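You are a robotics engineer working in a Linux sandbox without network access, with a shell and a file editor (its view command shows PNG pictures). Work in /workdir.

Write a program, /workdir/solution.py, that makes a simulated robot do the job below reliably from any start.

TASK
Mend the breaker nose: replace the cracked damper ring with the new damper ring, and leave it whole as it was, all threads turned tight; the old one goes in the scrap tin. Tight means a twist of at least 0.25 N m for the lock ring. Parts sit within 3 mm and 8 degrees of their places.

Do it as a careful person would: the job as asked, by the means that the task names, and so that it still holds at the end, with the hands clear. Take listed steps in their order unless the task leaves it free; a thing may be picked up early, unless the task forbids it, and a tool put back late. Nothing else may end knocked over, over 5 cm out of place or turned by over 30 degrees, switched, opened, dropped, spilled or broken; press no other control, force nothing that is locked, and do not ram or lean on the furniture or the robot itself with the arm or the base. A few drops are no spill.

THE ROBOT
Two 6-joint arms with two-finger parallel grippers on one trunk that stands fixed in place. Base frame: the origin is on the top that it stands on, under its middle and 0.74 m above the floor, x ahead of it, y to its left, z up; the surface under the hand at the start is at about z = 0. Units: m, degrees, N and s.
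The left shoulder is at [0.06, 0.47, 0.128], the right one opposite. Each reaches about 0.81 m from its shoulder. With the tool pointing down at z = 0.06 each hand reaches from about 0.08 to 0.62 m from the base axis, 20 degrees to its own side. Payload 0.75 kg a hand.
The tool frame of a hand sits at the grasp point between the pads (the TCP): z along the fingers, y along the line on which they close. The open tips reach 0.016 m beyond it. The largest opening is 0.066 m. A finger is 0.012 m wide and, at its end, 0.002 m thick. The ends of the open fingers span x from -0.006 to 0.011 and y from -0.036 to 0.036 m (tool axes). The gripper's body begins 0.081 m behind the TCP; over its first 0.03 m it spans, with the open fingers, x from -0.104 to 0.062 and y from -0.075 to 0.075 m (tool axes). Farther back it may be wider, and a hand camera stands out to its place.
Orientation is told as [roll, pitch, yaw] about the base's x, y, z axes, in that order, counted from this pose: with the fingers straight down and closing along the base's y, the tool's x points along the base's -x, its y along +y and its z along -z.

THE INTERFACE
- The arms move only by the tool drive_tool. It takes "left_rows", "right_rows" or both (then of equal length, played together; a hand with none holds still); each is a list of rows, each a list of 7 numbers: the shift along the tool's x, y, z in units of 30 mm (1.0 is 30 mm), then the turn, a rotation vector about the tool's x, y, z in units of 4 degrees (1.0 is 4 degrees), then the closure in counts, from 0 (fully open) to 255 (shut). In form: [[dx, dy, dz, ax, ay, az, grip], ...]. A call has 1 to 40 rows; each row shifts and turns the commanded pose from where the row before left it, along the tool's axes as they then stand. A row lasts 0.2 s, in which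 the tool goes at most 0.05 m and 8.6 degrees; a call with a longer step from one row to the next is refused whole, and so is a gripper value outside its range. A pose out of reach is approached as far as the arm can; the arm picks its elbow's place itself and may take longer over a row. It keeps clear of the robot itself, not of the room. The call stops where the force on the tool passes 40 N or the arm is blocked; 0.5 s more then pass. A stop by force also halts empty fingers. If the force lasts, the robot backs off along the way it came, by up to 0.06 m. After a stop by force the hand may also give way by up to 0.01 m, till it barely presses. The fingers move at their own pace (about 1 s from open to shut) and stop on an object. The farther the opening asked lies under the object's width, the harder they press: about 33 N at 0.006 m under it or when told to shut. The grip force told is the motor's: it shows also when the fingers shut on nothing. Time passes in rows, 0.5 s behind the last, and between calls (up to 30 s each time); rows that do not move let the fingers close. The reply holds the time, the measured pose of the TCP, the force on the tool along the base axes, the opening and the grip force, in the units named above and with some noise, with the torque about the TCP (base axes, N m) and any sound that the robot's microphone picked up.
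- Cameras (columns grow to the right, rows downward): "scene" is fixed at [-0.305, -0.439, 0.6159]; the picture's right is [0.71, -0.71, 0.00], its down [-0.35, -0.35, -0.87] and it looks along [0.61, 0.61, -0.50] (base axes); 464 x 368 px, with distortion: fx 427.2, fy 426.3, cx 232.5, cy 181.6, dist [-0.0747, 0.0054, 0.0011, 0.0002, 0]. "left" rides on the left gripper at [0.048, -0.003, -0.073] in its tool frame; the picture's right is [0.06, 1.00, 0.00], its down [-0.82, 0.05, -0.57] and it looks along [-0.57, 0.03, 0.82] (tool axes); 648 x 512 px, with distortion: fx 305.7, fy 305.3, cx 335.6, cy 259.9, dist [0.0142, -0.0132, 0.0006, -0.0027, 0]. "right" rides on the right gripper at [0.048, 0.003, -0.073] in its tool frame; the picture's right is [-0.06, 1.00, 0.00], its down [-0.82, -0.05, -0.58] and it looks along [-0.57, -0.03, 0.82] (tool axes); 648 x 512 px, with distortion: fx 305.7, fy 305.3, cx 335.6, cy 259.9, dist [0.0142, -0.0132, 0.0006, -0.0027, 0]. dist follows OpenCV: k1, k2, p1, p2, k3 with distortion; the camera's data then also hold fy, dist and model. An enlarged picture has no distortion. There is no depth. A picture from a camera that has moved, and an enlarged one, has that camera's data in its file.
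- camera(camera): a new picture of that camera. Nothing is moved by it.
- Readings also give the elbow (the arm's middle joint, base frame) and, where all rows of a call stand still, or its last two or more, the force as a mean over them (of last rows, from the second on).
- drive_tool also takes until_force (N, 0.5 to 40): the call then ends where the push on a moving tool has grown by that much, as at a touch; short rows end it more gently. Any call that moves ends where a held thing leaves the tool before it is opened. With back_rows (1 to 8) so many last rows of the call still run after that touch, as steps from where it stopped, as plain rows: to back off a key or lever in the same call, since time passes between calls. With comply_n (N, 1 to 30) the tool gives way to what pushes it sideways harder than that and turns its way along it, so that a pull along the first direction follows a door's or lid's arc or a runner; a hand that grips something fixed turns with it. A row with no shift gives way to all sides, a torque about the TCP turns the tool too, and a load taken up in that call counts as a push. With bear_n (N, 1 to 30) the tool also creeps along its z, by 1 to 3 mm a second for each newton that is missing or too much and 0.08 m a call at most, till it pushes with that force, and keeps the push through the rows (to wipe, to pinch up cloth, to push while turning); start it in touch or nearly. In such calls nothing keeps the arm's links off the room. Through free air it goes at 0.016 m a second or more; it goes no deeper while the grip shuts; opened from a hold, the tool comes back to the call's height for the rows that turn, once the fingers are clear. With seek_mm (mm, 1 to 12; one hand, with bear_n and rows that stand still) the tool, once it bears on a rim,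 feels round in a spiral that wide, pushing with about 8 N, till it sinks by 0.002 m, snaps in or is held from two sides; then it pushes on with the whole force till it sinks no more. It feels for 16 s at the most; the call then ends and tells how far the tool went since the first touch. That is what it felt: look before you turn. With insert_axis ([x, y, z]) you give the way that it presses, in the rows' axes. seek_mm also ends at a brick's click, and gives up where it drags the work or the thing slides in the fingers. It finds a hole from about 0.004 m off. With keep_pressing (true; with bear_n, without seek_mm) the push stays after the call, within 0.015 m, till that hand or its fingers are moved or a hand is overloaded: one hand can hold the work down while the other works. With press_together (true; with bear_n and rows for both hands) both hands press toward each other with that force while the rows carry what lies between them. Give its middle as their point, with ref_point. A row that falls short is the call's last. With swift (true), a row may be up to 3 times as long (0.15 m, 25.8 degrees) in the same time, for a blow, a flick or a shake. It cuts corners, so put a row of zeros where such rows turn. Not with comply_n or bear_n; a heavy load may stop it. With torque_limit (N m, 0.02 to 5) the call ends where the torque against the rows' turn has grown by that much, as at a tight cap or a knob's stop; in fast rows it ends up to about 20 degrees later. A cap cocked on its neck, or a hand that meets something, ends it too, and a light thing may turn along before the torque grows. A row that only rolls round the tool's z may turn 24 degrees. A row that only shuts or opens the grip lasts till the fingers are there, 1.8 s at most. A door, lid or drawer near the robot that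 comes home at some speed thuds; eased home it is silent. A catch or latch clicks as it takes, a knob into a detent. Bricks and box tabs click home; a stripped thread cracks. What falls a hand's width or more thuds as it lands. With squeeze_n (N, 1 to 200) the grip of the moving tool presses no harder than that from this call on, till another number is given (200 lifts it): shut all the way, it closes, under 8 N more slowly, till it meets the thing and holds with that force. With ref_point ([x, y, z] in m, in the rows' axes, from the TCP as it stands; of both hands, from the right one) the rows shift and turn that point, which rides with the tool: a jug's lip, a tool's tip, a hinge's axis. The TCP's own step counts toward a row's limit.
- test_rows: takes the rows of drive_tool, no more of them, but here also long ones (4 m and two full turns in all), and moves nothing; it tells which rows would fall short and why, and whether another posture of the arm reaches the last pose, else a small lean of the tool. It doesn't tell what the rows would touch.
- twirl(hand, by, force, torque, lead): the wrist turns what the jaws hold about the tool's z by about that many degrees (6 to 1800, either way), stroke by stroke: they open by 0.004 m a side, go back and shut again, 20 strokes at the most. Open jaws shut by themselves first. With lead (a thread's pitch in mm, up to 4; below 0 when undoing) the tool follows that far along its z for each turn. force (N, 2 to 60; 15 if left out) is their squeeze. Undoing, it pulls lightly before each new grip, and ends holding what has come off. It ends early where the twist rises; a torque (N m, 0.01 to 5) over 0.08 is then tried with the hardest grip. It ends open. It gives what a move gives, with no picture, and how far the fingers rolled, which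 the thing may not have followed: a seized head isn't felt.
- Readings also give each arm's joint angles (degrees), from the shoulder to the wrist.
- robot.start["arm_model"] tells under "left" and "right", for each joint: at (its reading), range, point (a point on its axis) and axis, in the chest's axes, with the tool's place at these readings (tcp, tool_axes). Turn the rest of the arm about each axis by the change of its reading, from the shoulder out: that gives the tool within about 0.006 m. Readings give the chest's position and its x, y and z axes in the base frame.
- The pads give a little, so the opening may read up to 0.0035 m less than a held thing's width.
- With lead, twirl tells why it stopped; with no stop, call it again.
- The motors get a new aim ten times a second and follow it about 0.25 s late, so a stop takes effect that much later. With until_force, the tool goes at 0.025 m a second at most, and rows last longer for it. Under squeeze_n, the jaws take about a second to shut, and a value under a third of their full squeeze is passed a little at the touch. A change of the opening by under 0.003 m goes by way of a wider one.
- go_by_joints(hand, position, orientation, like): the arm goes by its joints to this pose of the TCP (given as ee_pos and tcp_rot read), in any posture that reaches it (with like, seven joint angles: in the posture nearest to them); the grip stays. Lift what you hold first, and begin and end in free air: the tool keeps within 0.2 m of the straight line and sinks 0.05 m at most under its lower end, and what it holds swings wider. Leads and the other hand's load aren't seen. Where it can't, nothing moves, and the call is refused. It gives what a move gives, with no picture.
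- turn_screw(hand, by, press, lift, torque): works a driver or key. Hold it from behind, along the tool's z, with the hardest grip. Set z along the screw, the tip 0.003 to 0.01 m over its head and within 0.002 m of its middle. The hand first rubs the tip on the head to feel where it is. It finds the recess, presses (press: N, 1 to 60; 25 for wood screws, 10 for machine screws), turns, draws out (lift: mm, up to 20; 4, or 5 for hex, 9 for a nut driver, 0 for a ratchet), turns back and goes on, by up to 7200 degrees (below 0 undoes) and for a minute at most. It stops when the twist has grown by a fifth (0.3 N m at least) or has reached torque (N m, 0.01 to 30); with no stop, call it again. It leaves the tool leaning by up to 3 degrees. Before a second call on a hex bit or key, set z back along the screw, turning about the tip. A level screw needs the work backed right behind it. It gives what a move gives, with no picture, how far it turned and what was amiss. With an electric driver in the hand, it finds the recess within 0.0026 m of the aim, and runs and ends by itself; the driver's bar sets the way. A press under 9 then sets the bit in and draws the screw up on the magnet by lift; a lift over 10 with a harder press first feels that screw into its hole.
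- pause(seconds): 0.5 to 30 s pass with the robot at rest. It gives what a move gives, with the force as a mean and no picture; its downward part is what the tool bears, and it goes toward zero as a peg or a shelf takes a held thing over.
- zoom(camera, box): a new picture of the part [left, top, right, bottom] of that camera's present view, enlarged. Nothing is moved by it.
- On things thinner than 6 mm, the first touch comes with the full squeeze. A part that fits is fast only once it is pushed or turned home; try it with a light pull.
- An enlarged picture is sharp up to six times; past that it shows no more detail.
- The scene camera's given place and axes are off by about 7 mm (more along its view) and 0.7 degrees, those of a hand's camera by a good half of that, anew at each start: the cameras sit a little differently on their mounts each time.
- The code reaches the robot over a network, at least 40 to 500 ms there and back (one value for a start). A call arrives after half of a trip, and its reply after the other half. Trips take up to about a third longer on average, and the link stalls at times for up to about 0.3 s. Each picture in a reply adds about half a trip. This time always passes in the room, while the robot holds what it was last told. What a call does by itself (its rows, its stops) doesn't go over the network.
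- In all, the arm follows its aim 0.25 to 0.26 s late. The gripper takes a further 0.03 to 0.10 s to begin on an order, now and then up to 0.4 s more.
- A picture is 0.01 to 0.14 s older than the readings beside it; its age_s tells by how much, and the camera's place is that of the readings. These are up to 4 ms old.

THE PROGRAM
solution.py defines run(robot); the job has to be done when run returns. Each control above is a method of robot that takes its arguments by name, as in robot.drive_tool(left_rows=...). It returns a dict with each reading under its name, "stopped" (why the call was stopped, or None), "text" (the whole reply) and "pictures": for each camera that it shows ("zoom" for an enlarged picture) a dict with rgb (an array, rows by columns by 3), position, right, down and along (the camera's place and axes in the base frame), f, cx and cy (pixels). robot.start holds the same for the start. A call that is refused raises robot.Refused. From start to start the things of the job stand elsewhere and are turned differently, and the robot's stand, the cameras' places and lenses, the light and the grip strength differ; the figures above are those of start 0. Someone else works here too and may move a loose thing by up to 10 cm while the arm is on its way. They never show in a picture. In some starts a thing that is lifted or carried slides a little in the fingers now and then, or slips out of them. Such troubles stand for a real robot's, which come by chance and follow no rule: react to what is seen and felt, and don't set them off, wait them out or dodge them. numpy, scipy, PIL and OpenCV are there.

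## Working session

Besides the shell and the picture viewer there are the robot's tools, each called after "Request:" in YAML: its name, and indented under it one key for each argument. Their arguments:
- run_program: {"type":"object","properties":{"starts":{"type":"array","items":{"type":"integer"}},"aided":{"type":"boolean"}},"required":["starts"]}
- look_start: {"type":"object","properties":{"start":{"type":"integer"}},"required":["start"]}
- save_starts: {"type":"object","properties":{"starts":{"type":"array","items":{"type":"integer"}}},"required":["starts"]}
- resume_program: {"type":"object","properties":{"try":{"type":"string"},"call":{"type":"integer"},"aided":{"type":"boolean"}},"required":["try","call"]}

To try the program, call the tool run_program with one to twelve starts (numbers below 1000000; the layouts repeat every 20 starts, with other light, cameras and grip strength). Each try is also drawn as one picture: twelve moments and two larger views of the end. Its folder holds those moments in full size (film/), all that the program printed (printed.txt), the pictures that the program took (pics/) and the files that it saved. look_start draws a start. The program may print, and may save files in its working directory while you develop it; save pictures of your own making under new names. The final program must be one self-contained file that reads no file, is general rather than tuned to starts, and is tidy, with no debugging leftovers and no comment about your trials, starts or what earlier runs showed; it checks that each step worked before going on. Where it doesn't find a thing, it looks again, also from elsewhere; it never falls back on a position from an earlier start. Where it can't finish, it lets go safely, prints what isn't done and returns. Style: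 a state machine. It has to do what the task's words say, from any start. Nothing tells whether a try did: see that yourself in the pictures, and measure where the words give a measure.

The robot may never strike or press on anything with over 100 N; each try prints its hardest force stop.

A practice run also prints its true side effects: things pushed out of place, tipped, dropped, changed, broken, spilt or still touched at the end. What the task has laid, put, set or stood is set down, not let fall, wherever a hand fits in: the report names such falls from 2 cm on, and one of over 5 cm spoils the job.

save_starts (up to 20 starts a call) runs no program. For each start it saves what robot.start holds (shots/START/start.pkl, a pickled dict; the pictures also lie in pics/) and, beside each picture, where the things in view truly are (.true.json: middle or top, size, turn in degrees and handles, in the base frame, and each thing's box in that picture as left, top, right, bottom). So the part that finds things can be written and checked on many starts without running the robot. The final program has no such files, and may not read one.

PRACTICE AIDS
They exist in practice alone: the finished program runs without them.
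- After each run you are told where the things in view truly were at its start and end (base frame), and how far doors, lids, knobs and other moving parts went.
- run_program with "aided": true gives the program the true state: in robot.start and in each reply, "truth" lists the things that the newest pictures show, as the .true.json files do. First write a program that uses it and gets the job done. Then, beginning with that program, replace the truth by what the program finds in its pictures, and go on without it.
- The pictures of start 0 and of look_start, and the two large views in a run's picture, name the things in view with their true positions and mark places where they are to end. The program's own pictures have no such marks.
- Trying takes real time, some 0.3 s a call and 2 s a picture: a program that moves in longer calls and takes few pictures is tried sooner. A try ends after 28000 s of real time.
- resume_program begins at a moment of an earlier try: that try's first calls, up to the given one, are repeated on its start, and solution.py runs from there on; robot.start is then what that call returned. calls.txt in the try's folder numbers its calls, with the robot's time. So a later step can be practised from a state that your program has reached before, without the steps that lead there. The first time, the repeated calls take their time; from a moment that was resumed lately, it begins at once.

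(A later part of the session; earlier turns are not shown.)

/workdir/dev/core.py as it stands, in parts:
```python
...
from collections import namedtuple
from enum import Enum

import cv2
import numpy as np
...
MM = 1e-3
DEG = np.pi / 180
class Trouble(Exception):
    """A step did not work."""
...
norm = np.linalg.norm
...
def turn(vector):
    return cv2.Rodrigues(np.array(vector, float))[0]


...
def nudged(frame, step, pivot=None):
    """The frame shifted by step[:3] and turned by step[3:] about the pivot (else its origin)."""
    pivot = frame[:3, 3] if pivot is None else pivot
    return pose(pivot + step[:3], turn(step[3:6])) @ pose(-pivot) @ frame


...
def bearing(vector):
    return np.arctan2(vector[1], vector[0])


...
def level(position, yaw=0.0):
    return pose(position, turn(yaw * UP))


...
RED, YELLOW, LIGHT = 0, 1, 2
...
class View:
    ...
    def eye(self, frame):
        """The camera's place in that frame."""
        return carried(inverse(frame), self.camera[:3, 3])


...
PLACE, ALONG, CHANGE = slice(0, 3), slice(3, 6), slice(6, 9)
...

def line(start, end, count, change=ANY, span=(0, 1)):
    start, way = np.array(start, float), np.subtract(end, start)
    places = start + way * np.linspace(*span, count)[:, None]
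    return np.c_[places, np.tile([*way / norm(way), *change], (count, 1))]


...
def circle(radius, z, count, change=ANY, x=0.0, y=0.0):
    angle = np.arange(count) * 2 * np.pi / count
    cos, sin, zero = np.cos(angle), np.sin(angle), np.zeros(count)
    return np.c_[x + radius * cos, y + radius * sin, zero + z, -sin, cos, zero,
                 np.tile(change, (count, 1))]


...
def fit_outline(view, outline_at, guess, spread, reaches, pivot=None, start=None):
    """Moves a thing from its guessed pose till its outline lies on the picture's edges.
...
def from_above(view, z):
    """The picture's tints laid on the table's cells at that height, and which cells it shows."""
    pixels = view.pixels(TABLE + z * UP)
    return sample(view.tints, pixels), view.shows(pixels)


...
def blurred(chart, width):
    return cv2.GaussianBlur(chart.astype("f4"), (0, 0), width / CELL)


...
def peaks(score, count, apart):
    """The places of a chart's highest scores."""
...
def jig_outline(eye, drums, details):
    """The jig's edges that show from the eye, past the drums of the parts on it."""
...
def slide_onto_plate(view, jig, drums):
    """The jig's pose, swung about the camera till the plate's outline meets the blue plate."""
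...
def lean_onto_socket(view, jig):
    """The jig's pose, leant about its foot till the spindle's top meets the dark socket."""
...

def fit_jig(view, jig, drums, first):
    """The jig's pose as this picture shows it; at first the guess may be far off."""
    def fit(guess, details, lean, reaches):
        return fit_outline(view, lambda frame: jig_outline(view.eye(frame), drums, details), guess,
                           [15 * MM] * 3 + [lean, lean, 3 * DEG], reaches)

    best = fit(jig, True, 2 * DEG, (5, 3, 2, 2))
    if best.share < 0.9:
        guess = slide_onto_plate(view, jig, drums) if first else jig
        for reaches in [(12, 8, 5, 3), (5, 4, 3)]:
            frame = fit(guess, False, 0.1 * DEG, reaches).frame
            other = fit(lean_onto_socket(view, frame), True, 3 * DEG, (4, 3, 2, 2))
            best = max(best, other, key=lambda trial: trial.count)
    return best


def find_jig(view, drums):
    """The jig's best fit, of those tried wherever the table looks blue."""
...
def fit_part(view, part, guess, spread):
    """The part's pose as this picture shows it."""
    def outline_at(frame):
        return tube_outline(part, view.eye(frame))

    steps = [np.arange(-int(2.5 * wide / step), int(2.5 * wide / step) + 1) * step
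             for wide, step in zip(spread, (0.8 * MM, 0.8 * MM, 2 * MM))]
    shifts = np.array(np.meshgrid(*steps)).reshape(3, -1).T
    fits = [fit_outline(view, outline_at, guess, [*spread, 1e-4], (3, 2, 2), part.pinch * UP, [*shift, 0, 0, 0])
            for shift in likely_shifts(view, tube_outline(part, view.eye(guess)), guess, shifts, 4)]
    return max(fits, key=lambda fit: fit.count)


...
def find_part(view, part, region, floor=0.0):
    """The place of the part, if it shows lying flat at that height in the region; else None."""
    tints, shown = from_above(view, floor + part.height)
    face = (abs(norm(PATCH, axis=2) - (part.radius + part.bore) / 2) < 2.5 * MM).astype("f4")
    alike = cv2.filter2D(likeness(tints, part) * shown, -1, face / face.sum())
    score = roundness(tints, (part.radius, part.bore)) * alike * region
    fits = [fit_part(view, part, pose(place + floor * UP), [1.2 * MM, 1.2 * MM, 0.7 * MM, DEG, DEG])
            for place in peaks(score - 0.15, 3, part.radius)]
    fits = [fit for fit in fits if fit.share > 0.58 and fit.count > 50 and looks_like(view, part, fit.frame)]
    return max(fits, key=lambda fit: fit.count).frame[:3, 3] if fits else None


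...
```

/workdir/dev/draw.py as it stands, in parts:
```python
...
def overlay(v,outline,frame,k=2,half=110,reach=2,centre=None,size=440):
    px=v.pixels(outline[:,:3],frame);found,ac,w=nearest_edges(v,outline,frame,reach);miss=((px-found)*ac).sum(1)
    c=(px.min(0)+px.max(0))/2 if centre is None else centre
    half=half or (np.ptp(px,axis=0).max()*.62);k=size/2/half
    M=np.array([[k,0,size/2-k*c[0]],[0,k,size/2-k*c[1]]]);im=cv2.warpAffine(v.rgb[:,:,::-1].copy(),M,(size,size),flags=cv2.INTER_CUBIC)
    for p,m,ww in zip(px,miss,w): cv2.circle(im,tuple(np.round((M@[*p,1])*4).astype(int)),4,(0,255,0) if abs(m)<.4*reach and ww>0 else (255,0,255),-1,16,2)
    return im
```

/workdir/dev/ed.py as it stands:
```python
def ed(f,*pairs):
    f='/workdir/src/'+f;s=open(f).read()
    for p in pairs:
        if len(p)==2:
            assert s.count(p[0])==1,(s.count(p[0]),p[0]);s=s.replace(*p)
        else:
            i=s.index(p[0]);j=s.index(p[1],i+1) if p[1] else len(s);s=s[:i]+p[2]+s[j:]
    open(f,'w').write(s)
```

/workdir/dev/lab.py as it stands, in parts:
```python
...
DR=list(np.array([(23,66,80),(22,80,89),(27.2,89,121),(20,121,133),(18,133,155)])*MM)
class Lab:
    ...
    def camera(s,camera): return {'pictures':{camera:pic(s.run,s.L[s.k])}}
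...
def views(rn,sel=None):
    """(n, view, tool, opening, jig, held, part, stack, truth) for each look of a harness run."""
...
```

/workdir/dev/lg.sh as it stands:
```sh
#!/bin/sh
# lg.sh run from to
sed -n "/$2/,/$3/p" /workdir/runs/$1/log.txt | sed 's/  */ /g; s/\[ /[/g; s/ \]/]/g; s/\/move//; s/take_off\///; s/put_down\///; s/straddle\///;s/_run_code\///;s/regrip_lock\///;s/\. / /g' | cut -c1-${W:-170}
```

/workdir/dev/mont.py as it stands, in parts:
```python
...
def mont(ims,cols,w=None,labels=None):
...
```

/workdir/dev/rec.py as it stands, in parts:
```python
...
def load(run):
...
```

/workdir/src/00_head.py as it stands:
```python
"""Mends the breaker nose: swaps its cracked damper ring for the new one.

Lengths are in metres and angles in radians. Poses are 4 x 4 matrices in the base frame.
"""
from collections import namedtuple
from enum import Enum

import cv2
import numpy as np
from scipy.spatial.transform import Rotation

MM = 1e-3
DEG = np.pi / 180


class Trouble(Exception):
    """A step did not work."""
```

View /workdir/v/a.png

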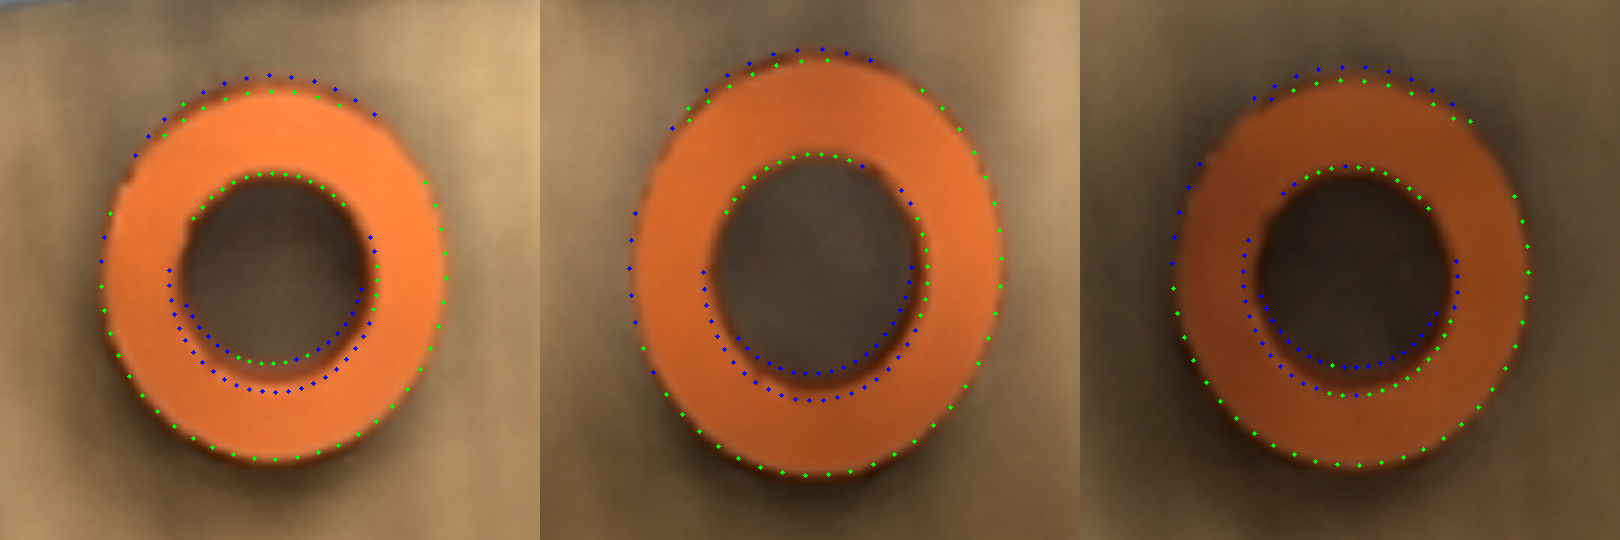

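```bash
cd /workdir; grep -m8 "T " runs/015_start24/log.txt; dev/lg.sh 015_start24 '== 0 SURV' '== .. TAKE' | grep -v " T "; dev/lg.sh 015_start24 '== 141 PICK' '== 147'
```

```text
   T new [266.  86.   0.] tilt 0 yaw -176.0
   T sleeve [235. -10.  89.] tilt 0 yaw -90.0
   T lock [235. -10. 121.] tilt 0 yaw -90.0
   T cap [  0.   0. 134.] tilt 0 yaw -90.0
   T old [ 0.  0. 66.] tilt 0 yaw -90.0
   T tin [ -42. -197.    0.] tilt 0 yaw -88.0
   T leaf [261. 102.   0.] tilt 0 yaw -86.0
   T bar [-300.  300.    0.] tilt 0 yaw -94.0
== 0 SURVEY None t 0 real 0
1 r use/rest 21 [359.7 -330.4 319.8] [-0.5 0.6] j6 -1 w 66.1 g 0 [0 1 -1.] -0.01 
2 l survey/use 14 [161.3 179.5 290.5] [0.7 0.1] j6 1 w 66.3 g 0 [-4 12 -13.] 0.0 
3 l survey/grip 2 [161.4 179.4 290.7] [0.7 0.] j6 1 w 66.3 g 0 [-4 11 -11.] 0.01 
4 l survey 4 [159.1 186.6 280.4] [0.6 0.3] j6 1 w 66.3 g 0 [-0 1 -0.] -0.03 
5 look
 jig 0.89 195 [-16.4 -28 8.9]
6 l survey/travel 9 [-22.5 53.2 214.3] [0.4 0.8] j6 3 w 66.3 g 0 [3 -6 2.] 0.0 
7 look
 jig 0.22 51 [-14.2 18.2 12.8]
8 l survey/travel 12 [-12.9 27.2 195.2] [0.2 0.9] j6 153 w 66.3 g 0 [-7 16 -9.] -0.03 
9 look
 jig 0.22 31 [4.8 2.3 7.5]
10 l survey/travel 9 [-1.8 0.3 188.3] [0.3 0.9] j6 68 w 66.3 g 0 [-3 6 -1.] 0.05 
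11 look
 jig 0.35 85 [-6.5 -4.6 -0.4]
12 l survey 11 [-161.2 183.5 288.6] [0.3 0.2] j6 81 w 66.3 g 0 [-1 1 -2.] 0.0 
13 look
14 l survey 11 [-18.1 251.7 292.3] [0.3 0.3] j6 23 w 66.3 g 0 [-7 9 -11.] -0.04 
15 look
16 l use/rest 20 [85.7 345.9 318.7] [-0.3 0.3] j6 0 w 66.3 g 0 [0 -0 -2.] 0.05 
17 r survey/use 11 [-106.7 -165.9 294.4] [0.5 0.8] j6 0 w 66.1 g 0 [-3 -10 -8.] -0.01 
18 r survey/grip 2 [-106.3 -165.1 294.2] [0.5 0.7] j6 0 w 66.1 g 0 [-5 -9 -10.] -0.03 
19 r survey 4 [-109.5 -172.4 282.1] [0.3 0.5] j6 -0 w 66.1 g 0 [-0 -0 -0.] -0.02 
20 look
 jig 0.94 205 [0.7 32.3 0.2]
21 r survey/travel 8 [-25.5 -54.1 220.8] [0 -0.1] j6 11 w 66.1 g 0 [-2 -6 -6.] -0.06 
22 look
 jig 0.96 199 [11.3 0.2 1.8]
23 r survey/travel 12 [-14.5 -26.4 198.9] [-0 0.1] j6 159 w 66.1 g 0 [1 2 -1.] -0.01 
24 look
 jig 0.99 209 [1 0.9 -0.5]
25 r survey/travel 9 [-1.1 0.9 188.7] [-0.1 0.] j6 73 w 66.1 g 0 [-6 -13 -9.] 0.0 
26 look
 jig 0.95 220 [0.8 -0.6 -0.1]
27 r survey 10 [-158.2 -149.2 290.8] [0.4 0.3] j6 89 w 66.1 g 0 [1 1 -1.] -0.06 
28 look
29 r survey 11 [-14.3 -218.8 292.7] [0.2 0.7] j6 34 w 66.1 g 0 [1 -0 -1.] 0.03 
30 look
 tin 0.81 [-23.2 -194.9 0.]
 tin 0.54 [-35.2 -206.9 0.]
 tin 0.81 [-23.2 -198.9 0.]
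 tin 0.87 [-23.2 -198.9 0.]
 tin 0.54 [-23.2 -196.9 0.]
 tin 0.90 [-27.2 -198.9 0.]
 tin 0.89 [-23.2 -198.9 0.]
 find new [22 98.1 -0.1]
== 30 CHOOSE None t 50 real 90
== 30 TAKE_OFF cap t 50 real 91
== 141 PICK_UP new t 263 real 532
142 l pick_up/travel 16 [21.7 99.5 171.5] [0.2 0.6] j6 143 w 58.1 g 0 [-5 8 -7.] -0.01 
143 look
 find new None
PICK_UP: the new damper ring is not where it was
!! new PICK_UP: the new damper ring is not where it was
== 143 RECOVER new t 267 real 541
144 l recover/let_go/grip 2 [21.8 99.4 171.8] [0.2 0.6] j6 143 w 58.1 g 0 [-3 7 -6.] -0.05 
145 l recover/glide 4 [21.4 99.4 174.7] [0.6 0.9] j6 143 w 58.1 g 0 [-3 7 -3.] -0.06 
== 145 CHOOSE new t 270 real 545
== 145 SEARCH new t 270 real 545
146 l search/travel 16 [-108.6 195.6 288.2] [0.7 0.4] j6 5 w 58.1 g 0 [0 2 -2.] -0.06 
147 look
 find new [21.1 98 -0.2]
== 147 CHOOSE new t 273 real 552
```

```bash
cd /workdir; dev/lg.sh 015_start27 '== .. TAKE' 'RECOVER' | head -30; dev/lg.sh 015_start39 '== 0 SURV' 'RECOVER' | head -40; python3 - <<'E'
import sys; sys.path.insert(0,'dev')
from rec import *
r,L=load('/workdir/runs/015_start39');print(L[12][3]['text'])
E
```

```text
== 30 TAKE_OFF cap t 70 real 116
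31 r take_hold/travel 11 [0.7 -0.4 171.8] [-0.1 -0.4] j6 -7 w 47.8 g 0 [-4 -8 -8.] 0.03 
32 look
 jig 0.26 59 [-2.8 11.7 -20.3]
33 r glide 6 [0.1 1 143.6] [-0.1 -0.3] j6 -7 w 47.8 g 0 [1 8 2.] 0.01 
34 r settle 4 [0.1 1.5 143.] [-0.1 -0.1] j6 -7 w 47.8 g 0 [0 -1 -1.] 0.01 
35 r take_hold/pinch/grip 2 [-0.9 1.6 143.] [-0.2 0.] j6 -7 w 19.9 g 0 [0 2 0.] 0.01 
TAKE_OFF: the fingers missed the dust cap
!! cap TAKE_OFF: the fingers missed the dust cap
== 35 RECOVER cap t 86 real 137
== 37 TAKE_OFF cap t 90 real 142
38 look
 jig 0.30 67 [-3.1 11 -19.4]
39 r glide 6 [0.3 2 143.9] [0.1 -0.1] j6 -7 w 48.2 g 0 [0 1 -1.] 0.04 
40 r settle 4 [-0.5 1.2 141.7] [-0.2 -0.2] j6 -7 w 48.2 g 0 [-1 -5 -5.] 0.03 
41 r take_hold/pinch/grip 2 [-0.4 0.9 141.9] [-0.2 -0.3] j6 -7 w 19.8 g 0 [0 1 -1.] 0.04 
TAKE_OFF: the fingers missed the dust cap
!! cap TAKE_OFF: the fingers missed the dust cap
== 41 RECOVER cap t 97 real 154
== 43 TAKE_OFF cap t 101 real 159
44 look
 jig 0.29 64 [-2.8 11.5 -18.4]
45 r glide 6 [-0.4 1.5 142.5] [-0.2 -0.1] j6 -7 w 47.9 g 0 [1 5 -0.] 0.04 
46 r take_hold/pinch/grip 2 [0.7 1.1 142.4] [0.1 -0.2] j6 -7 w 19.9 g 0 [3 7 2.] 0.01 
TAKE_OFF: the fingers missed the dust cap
!! cap TAKE_OFF: the fingers missed the dust cap
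== 46 RECOVER cap t 105 real 168
== 48 TAKE_OFF cap t 109 real 173
49 look
 jig 0.29 62 [-0.6 15.5 -18.4]
== 0 SURVEY None t 0 real 0
1 r use/rest 21 [358.6 -330.6 317.5] [-0.7 0.2] j6 -0 w 65.8 g 0 [-1 -0 -3.] -0.02 
2 l survey/use 14 [162.9 183.4 289.9] [0.5 0.3] j6 0 w 65.9 g 0 [-2 12 -11.] -0.01 
 T bar [-300 300 0.] tilt 0 yaw -94.0
3 l survey/grip 2 [163.2 182.7 289.8] [0.5 0.3] j6 0 w 65.9 g 0 [-2 11 -11.] -0.04 
4 l survey 4 [160.3 188.5 280.9] [0.4 -0.1] j6 0 w 65.9 g 0 [-0 0 -0.] 0.0 
5 look
 jig 0.62 132 [-13.2 -24 -1.]
 jig 0.36 78 [-144.8 73.9 -45.9]
 jig 0.62 132 [-13.3 -23.9 -0.9]
 jig 0.19 42 [-78 21.8 -45.8]
 jig 0.62 133 [-13.2 -24.1 -1.1]
 jig 0.17 38 [-77.5 -24.3 -20.1]
 jig 0.22 48 [-10.7 -34.6 9.5]
 jig 0.22 54 [-124.8 -15.2 -63.7]
 jig 0.18 44 [-0.3 5.2 4.7]
 jig 0.17 38 [-77.5 -24.3 -20.1]
 jig 0.22 51 [27.2 -50.4 22.6]
 jig 0.25 62 [-130.5 -5.7 -55.2]
 jig 0.24 50 [-8.7 -36.4 5.8]
 jig 0.42 79 [-0.1 -4.3 -0.9]
 jig 0.30 65 [-8.8 -31.4 -8.3]
 jig 0.35 76 [-141.4 31.7 -71.7]
 jig 0.49 91 [-8.5 -31.5 -8.3]
 jig 0.28 64 [30.8 -21.8 -52.2]
 jig 0.51 93 [-8.5 -31.5 -8.2]
 jig 0.36 65 [-139.6 45.8 -66.5]
6 l survey/travel 7 [-24.3 56.2 213.7] [-0 1.2] j6 -2 w 65.9 g 0 [-1 -2 -1.] 0.04 
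7 look
 jig 0.31 66 [3.3 -20.6 -34.3]
8 l survey/travel 12 [-11.5 28 194.5] [0.2 0.9] j6 149 w 65.9 g 0 [-2 3 -5.] 0.04 
9 look
 jig 0.15 32 [1.1 -3.5 4.4]
10 l survey/travel 9 [-0.1 1 183.4] [0.1 1.1] j6 63 w 65.9 g 0 [-5 11 -7.] -0.02 
11 look
 jig 0.18 43 [-1.4 -9 -13.9]
12 l survey 11 [-141.5 153.7 282.6] [-0.2 0.7] j6 77 w 65.9 g 0 [-2 2 -4.] 0.06 ['the left upper arm leant on something, up to 40 N', 'hardest press of base, trunk or arm
SURVEY: the left arm was stopped: stopped in row 10 (left hand): the arm was blocked (upper arm on something outside); the commanded pose is now the measured one
!! None arm on something outside); the commanded pose is now the measured one
== 12 RECOVER None t 28 real 45
t: 28.1
left_ee_pos: [0.0987, 0.2015, 0.279]
left_tcp_rot: [-7.4, -0.6, -4.1]
left_force: [-2.5, 1.9, -4.0]
left_wrist_torque: [0.09, 0.09, 0.06]
left_grip_width: 0.0659
left_gripper_force: 0.0
left_joint angles: [81.0, -20.8, 0.0, 101.7, 1.1, 91.7, 76.9]
left_elbow: [0.0524, 0.5184, 0.4292]
right_ee_pos: [0.3585, -0.3303, 0.3354]
right_tcp_rot: [0.6, 0.1, 25.2]
right_force: [4.9, 1.6, 6.2]
right_wrist_torque: [-0.26, 0.4, 0.03]
right_grip_width: 0.0658
right_gripper_force: 0.1
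right_joint angles: [24.7, -2.0, 0.0, 71.5, 0.6, 110.6, -0.3]
right_elbow: [0.105, -0.4487, 0.4305]
left joints allow a turn about the tool's z of: [250.0, -90.0]
the left upper arm leant on something, up to 40 N
chest position: [-0.0001, 0.0001, 0.1279]
chest axes: [[1.0, 0.0, 0.0], [0.0, 1.0, 0.0001], [0.0, -0.0001, 1.0]]
hardest press of base, trunk or arm so far: 40 N
stops so far: 1
stopped in row 10 (left hand): the arm was blocked (upper arm on something outside); the commanded pose is now the measured one
```

View /workdir/runs/015_start39/film.png

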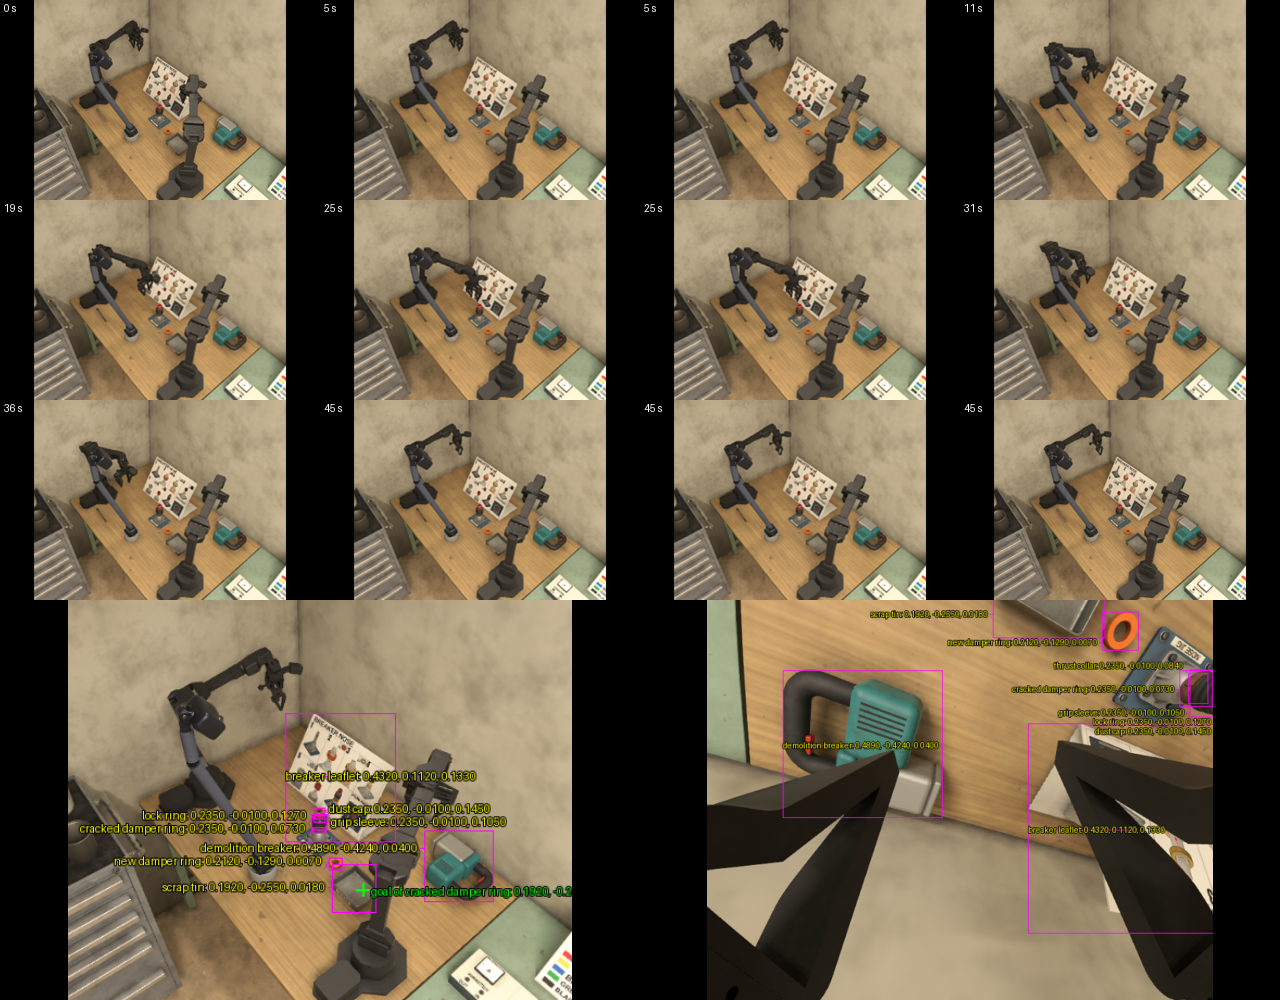

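```bash
cd /workdir; for s in 20 21 23 24 27 30 31 32 34 35 38 39; do echo "== $s: $(sed -n '/== 0 SURV/,/CHOOSE/p' runs/015_start$s/log.txt | grep -v '   T' | awk '/look$/{printf "%s | ", b; b=""; m=0} /jig/{if($3>m){m=$3;b=$2" "$3}} END{print b}' | cut -c1-200)"; done
cd dev; cat > t9.py <<'E'
from lab import *
ims=[];lab=[]
for rn,ns in [('015_start24',[5,7]),('015_start27',[20,22]),('015_start39',[5,7])]:
    for n,v,tool,op,jig,held,part,stack,T in views(rn,ns):
        f=find_jig(v,DR) if n in(5,20) else fit_jig(v,jig,DR,True)
        print(rn,n,f.share,f.count,f.frame[:3,3]/MM,f.frame[:2,2]/DEG,bearing(f.frame[:,0])/DEG,None if jig is None else jig[:3,3]/MM)
        im=overlay(v,jig_outline(v.eye(f.frame),DR,True),f.frame,half=0,size=500);ims.append(im);lab.append(rn[-2:]+':%d'%n)
cv2.imwrite('/workdir/v/a.png',mont(ims,3,labels=lab))
E
python3 t9.py
```

```text
== 20:  | 0.94 194 | 0.88 184 | 0.94 198 | 0.92 213 |  |  | 0.79 170 | 0.83 176 | 0.90 188 | 0.94 218 |  | 
== 21:  | 0.72 159 | 0.82 174 | 0.97 204 | 0.93 217 |  |  | 0.91 199 | 0.93 198 | 0.96 211 | 0.96 222 |  | 
== 23:  | 0.87 192 | 0.89 187 | 0.98 190 | 0.96 222 |  |  | 0.94 205 | 0.92 193 | 0.99 207 | 0.96 223 |  | 
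== 24:  | 0.89 195 | 0.22 51 | 0.22 31 | 0.35 85 |  |  | 0.94 205 | 0.96 199 | 0.99 209 | 0.95 220 |  | 
== 27:  | 0.74 179 | 0.86 194 | 0.98 188 | 0.96 219 |  |  | 0.67 146 | 0.27 61 | 0.17 31 | 0.17 40 |  | 
== 30:  | 0.94 163 | 0.92 193 | 0.98 232 | 0.96 218 |  |  | 0.95 185 | 0.98 203 | 0.98 203 | 0.97 220 |  | 
== 31:  | 0.92 201 | 0.86 194 | 0.98 209 | 0.97 226 |  |  | 0.93 203 | 0.95 202 | 0.99 212 | 0.96 225 |  | 
== 32:  | 0.93 199 | 0.84 189 | 0.99 210 | 0.97 227 |  |  | 0.89 193 | 0.42 88 | 0.48 81 | 0.44 101 |  | 
== 34:  | 0.80 178 | 0.86 196 | 0.99 214 | 0.98 228 |  |  | 0.85 199 | 0.96 216 | 0.99 199 | 0.95 223 |  | 
== 35:  | 0.93 204 | 0.85 179 | 0.97 201 | 0.97 227 |  |  | 0.94 203 | 0.96 202 | 0.98 210 | 0.96 224 |  | 
== 38:  | 0.77 168 | 0.82 173 | 0.98 208 | 0.98 227 |  |  | 0.94 203 | 0.96 202 | 0.99 210 | 0.96 224 |  | 
== 39:  | 0.62 133 | 0.31 66 | 0.15 32 | 0.18 43
015_start24 5 0.8863636363636364 195 [271.2 -17.1   9.3] [-3.7  1.2] 5.449392954525457 None
015_start24 7 0.875 196 [258.4 -27.7  -0. ] [0.1 0.7] 5.665193731685762 [271.2 -17.1   0. ]
015_start27 20 0.6759259259259259 146 [217.9  -6.    4.4] [-2.3 -7.2] 1.7424917804092879 [165.8 -41.4   0. ]
015_start27 22 0.5603448275862069 130 [156.3 -25.8   6.3] [1.  0.9] 1.3277577059550623 [165.8 -41.4   0. ]
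015_start39 5 0.616822429906542 132 [258.    4.5   0.7] [-2.   8.2] -1.1609527305382048 None
015_start39 7 0.6132075471698113 130 [247.2 -20.7   7.3] [ 1.9 -0.8] -1.3487486977565697 [258.    4.4   0. ]
```

View /workdir/v/a.png

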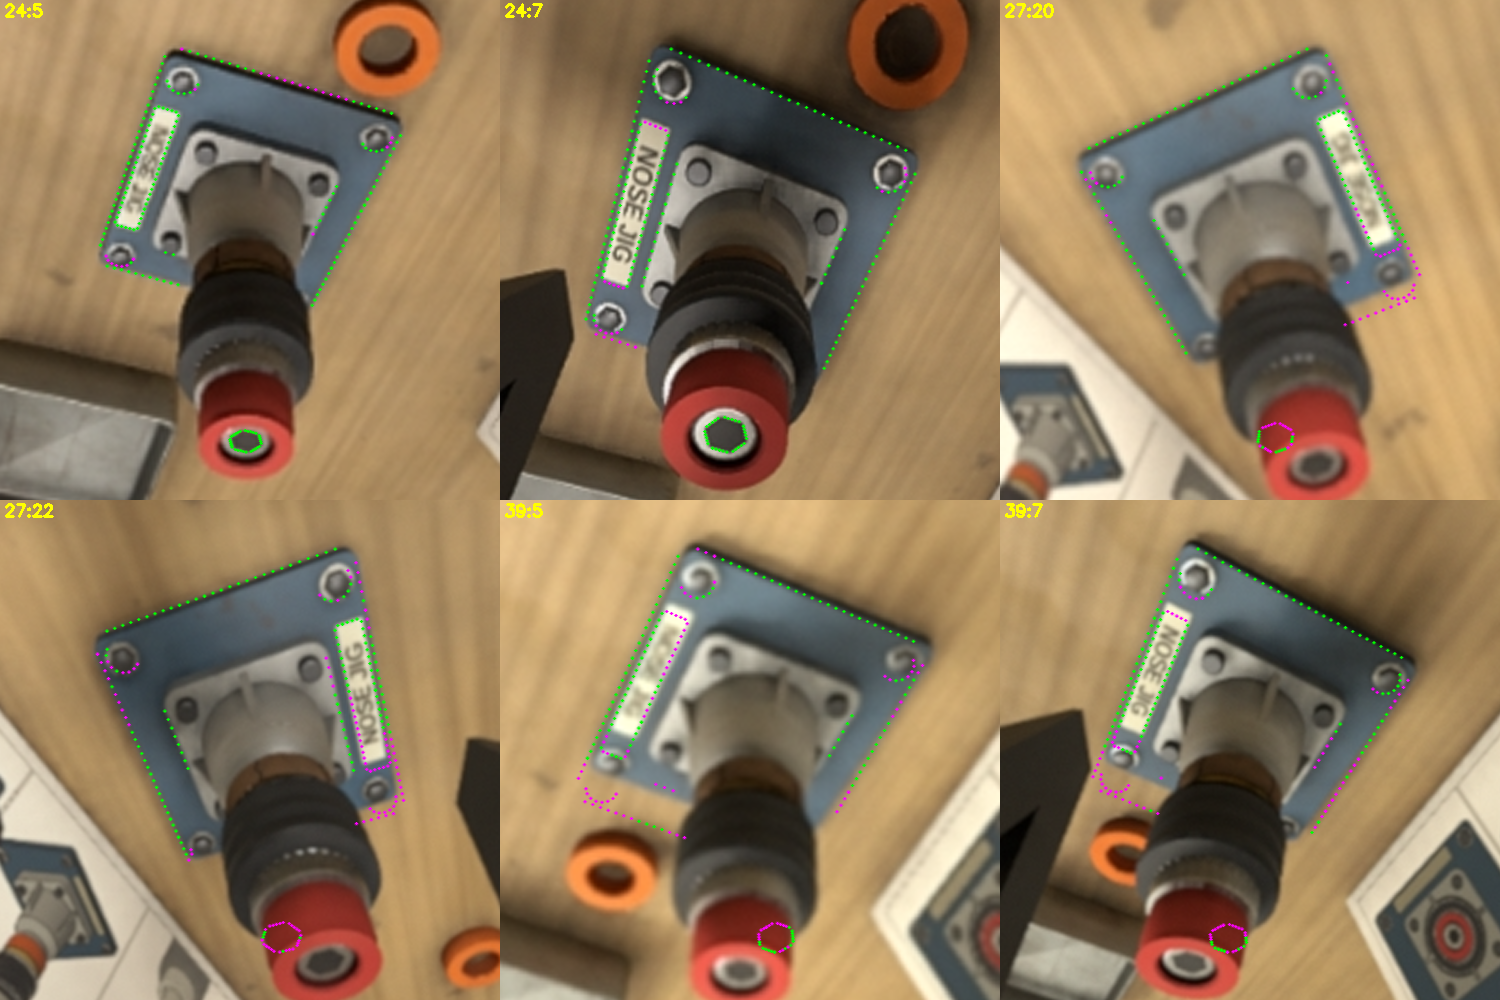

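```bash
cd /workdir/dev; nproc; python3 - <<'E'
from ed import ed
ed('40_jig.py',('def fit_jig(',None,'''def fit_jig(view, jig, drums):
    """The jig's pose as this picture shows it, from a near guess."""
    def fit(guess, details, lean, reaches):
        return fit_outline(view, lambda frame: jig_outline(view.eye(frame), drums, details), guess,
                           [15 * MM] * 3 + [lean, lean, 3 * DEG], reaches)

    best = fit(jig, True, 2 * DEG, (5, 3, 2, 2))
    for reaches in [(12, 8, 5, 3), (5, 4, 3)]:
        if best.share < 0.9:
            frame = fit(jig, False, 0.1 * DEG, reaches).frame
            other = fit(lean_onto_socket(view, frame), True, 3 * DEG, (4, 3, 2, 2))
            best = max(best, other, fit(other.frame, True, 2 * DEG, (8, 5, 3, 2, 2)), key=hit_count)
    return best


def find_jig(view, drums):
    """The jig's fit, sought wherever the table looks blue, however the camera leans; or None."""
    tints, shown = from_above(view, 7 * MM)
    blue = shown & (tints[..., RED] < -0.25) & (tints[..., YELLOW] < -0.3)
    places = list(peaks(blurred(blue, 45 * MM) - 0.05, 2, 0.1))
    leans = [np.zeros(3), *circle(5 * DEG, 0, 6)[:, PLACE]]
    eye = view.camera[:3, 3]
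    for yaw, place, lean in product(sorted(np.arange(-72, 91, 18) * DEG, key=abs), places, leans):
        ray = turn(-lean) @ (place - eye)
        guess = nudged(level(eye - ray * eye[2] / ray[2], yaw), np.r_[0, 0, 0, lean], eye)
        fit = fit_jig(view, slide_onto_plate(view, guess, drums), drums)
        if fit.share > 0.8 and fit.count > 130:
            return fit
    return None
'''))
ed('00_head.py',('from enum import Enum\n','from enum import Enum\nfrom itertools import product\n'))
ed('20_edges.py',('''def line(start''','''def hit_count(fit):
    return fit.count


def line(start'''))
ed('50_parts.py',('return max(fits, key=lambda fit: fit.count)\n','return max(fits, key=hit_count)\n'),('max(fits, key=lambda fit: fit.count).frame','max(fits, key=hit_count).frame'))
E
python3 build.py
cat > t10.py <<'E'
from lab import *
import core
from multiprocessing import Pool
cv2.setNumThreads(1)
cnt=[0];f0=core.fit_jig
def fj(*a):
    cnt[0]+=1
    if cnt[0]>14: raise Trouble()
    r=f0(*a);sh.append(r.share);return r
core.fit_jig=fj
sh=[]
def job(s):
    rn='015_start%d'%s;out=[];rng=np.random.default_rng(s)
    for n,v,tool,op,jig,held,part,stack,T in views(rn,[5,7,9,20,22,24] if s!=39 else [5,7,9]):
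        c=v.camera;r=[]
        for k in range(3):
            d=rng.normal(size=3);d*=4*DEG/norm(d)
            v.camera=nudged(c,np.r_[rng.normal(size=3)*5*MM,d]) if k else c
            cnt[0]=0;sh.clear();t=time.time()
            try: f=find_jig(v,DR)
            except Trouble: f=None
            r.append('%.2f/%d'%(f.share,cnt[0]) if f else 'NO%.2f'%max(sh))
        out.append('%d: '%n+' '.join(r))
    return '%d %s'%(s,' | '.join(out))
t=time.time()
for r in Pool(4).imap(job,[20,21,23,24,27,30,31,32,34,35,38,39]): print(r)
print(time.time()-t)
E
OMP_NUM_THREADS=1 OPENBLAS_NUM_THREADS=1 python3 t10.py
```

```text
2
20 5: 0.95/1 0.94/1 0.92/2 | 7: 0.88/1 0.89/1 0.88/2 | 9: 0.94/8 0.94/8 0.94/8 | 20: NO0.80 NO0.80 NO0.80 | 22: 0.83/1 0.83/1 0.83/4 | 24: NO0.44 NO0.49 NO0.49
21 5: NO0.72 NO0.72 NO0.75 | 7: 0.82/1 0.82/1 0.82/1 | 9: 0.97/8 NO0.52 0.97/8 | 20: 0.90/1 0.91/1 0.91/1 | 22: 0.93/8 0.93/11 0.93/8 | 24: NO0.62 NO0.63 NO0.63
23 5: 0.88/8 0.89/8 0.87/1 | 7: 0.89/1 0.87/1 0.90/1 | 9: 0.98/9 NO0.73 0.98/9 | 20: 0.93/1 0.82/5 0.93/1 | 22: 0.92/1 0.92/4 0.91/1 | 24: NO0.48 NO0.46 NO0.45
24 5: 0.89/1 0.89/1 0.89/1 | 7: 0.88/1 0.88/1 0.88/2 | 9: 0.99/2 0.99/8 0.99/9 | 20: 0.94/1 0.94/3 0.94/1 | 22: 0.96/1 0.96/1 0.96/4 | 24: 0.99/8 NO0.47 0.99/8
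27 5: 0.87/3 0.86/1 0.86/1 | 7: 0.86/2 0.86/2 0.86/2 | 9: NO0.59 0.98/9 0.98/10 | 20: 0.84/6 0.83/1 0.84/6 | 22: 0.92/5 NO0.66 NO0.60 | 24: 1.00/12 NO0.71 NO0.69
30 5: 0.94/1 0.94/2 0.94/2 | 7: 0.92/1 0.93/8 0.92/9 | 9: 0.98/8 NO0.43 NO0.42 | 20: 0.95/1 0.95/1 0.95/1 | 22: 0.98/8 0.98/8 0.98/8 | 24: 0.98/8 NO0.41 0.98/8
31 5: 0.92/1 0.93/3 0.92/3 | 7: 0.86/1 0.86/1 0.86/1 | 9: 0.99/9 0.99/10 0.99/8 | 20: 0.93/1 0.93/1 0.94/1 | 22: 0.96/1 0.96/4 0.96/1 | 24: 0.99/10 0.99/8 0.99/1
32 5: 0.92/8 0.93/1 0.93/1 | 7: 0.85/8 NO0.37 NO0.35 | 9: 0.99/1 1.00/1 1.00/1 | 20: 0.90/1 0.90/1 0.90/3 | 22: 0.97/8 NO0.49 0.97/8 | 24: 1.00/8 1.00/8 1.00/8
34 5: 0.95/2 0.95/1 0.95/1 | 7: 0.86/1 0.86/2 0.86/2 | 9: 0.91/2 0.99/1 0.92/1 | 20: 0.85/1 0.83/1 0.85/1 | 22: 0.96/8 0.96/8 0.96/8 | 24: 0.98/1 0.98/2 0.98/1
35 5: 0.92/2 0.93/1 0.92/2 | 7: 0.85/1 0.85/1 0.85/1 | 9: 0.97/8 NO0.55 0.97/8 | 20: 0.94/1 0.94/6 0.94/5 | 22: 0.96/1 0.96/1 0.96/1 | 24: 0.98/8 0.98/8 0.98/8
38 5: 0.87/2 NO0.79 NO0.77 | 7: 0.82/1 0.82/8 0.82/2 | 9: 0.98/3 0.98/2 NO0.39 | 20: 0.94/1 0.94/1 0.94/1 | 22: 0.96/8 0.95/8 NO0.51 | 24: 0.99/1 0.99/1 0.99/1
39 5: 0.80/2 0.80/7 0.80/2 | 7: NO0.63 NO0.63 NO0.63 | 9: 0.96/2 0.96/1 NO0.69
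236.61605048179626
```

```bash
cd /workdir/dev; cat > t9.py <<'E'
from lab import *
import core
f0=core.fit_jig;sh=[]
def fj(*a):
    if len(sh)>13: raise Trouble()
    r=f0(*a);sh.append(r);return r
core.fit_jig=fj
ims=[];lab=[]
for rn,ns in [('015_start20',[20]),('015_start21',[5]),('015_start38',[5]),('015_start39',[5,7]),('015_start27',[22])]:
    for n,v,tool,op,jig,held,part,stack,T in views(rn,ns):
        sh.clear()
        try: find_jig(v,DR)
        except Trouble: pass
        f=max(sh,key=hit_count)
        print(rn,n,f.share,f.count,f.frame[:3,3]/MM,f.frame[:2,2]/DEG,bearing(f.frame[:,0])/DEG,None if jig is None else jig[:3,3]/MM,[round(s.share,2) for s in sh])
        im=overlay(v,jig_outline(v.eye(f.frame),DR,True),f.frame,half=0,size=600);ims.append(im);lab.append(rn[-2:]+':%d'%n)
cv2.imwrite('/workdir/v/a.png',mont(ims,3,labels=lab))
E
python3 t9.py | sed 's/np.float64//g'
```

```text
015_start20 20 0.8 172 [277.6  46.2   3.8] [ 2.1 -1.9] -1.7216504363679899 [297.6  57.8  -0. ] [(0.34), (0.23), (0.3), (0.32), (0.34), (0.26), (0.46), (0.79), (0.46), (0.64), (0.8), (0.8), (0.48), (0.49)]
015_start21 5 0.7227272727272728 159 [239.7 -17.2   6.6] [-1.6  0.8] -0.598254330413587 None [(0.18), (0.31), (0.24), (0.28), (0.31), (0.32), (0.19), (0.72), (0.72), (0.72), (0.69), (0.62), (0.56), (0.72)]
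015_start38 5 0.867579908675799 190 [232.  -10.6   0.9] [-0.6  0.3] -1.433014933677492 None [(0.77), (0.87)]
015_start39 5 0.8027522935779816 175 [259.4  10.5  -5.5] [-3.1 -2.9] -0.10200423498807806 None [(0.63), (0.8)]
015_start39 7 0.592274678111588 138 [247.9 -21.2   8.7] [-3.8  2.8] -0.4659044841439878 [258.    4.4   0. ] [(0.63), (0.62), (0.63), (0.62), (0.58), (0.59), (0.6), (0.36), (0.35), (0.29), (0.47), (0.42), (0.27), (0.45)]
015_start27 22 0.9218106995884774 224 [156.6 -27.3   5.2] [-2.8  7.1] 0.7972253200741267 [165.8 -41.4   0. ] [(0.57), (0.47), (0.49), (0.58), (0.92)]
```

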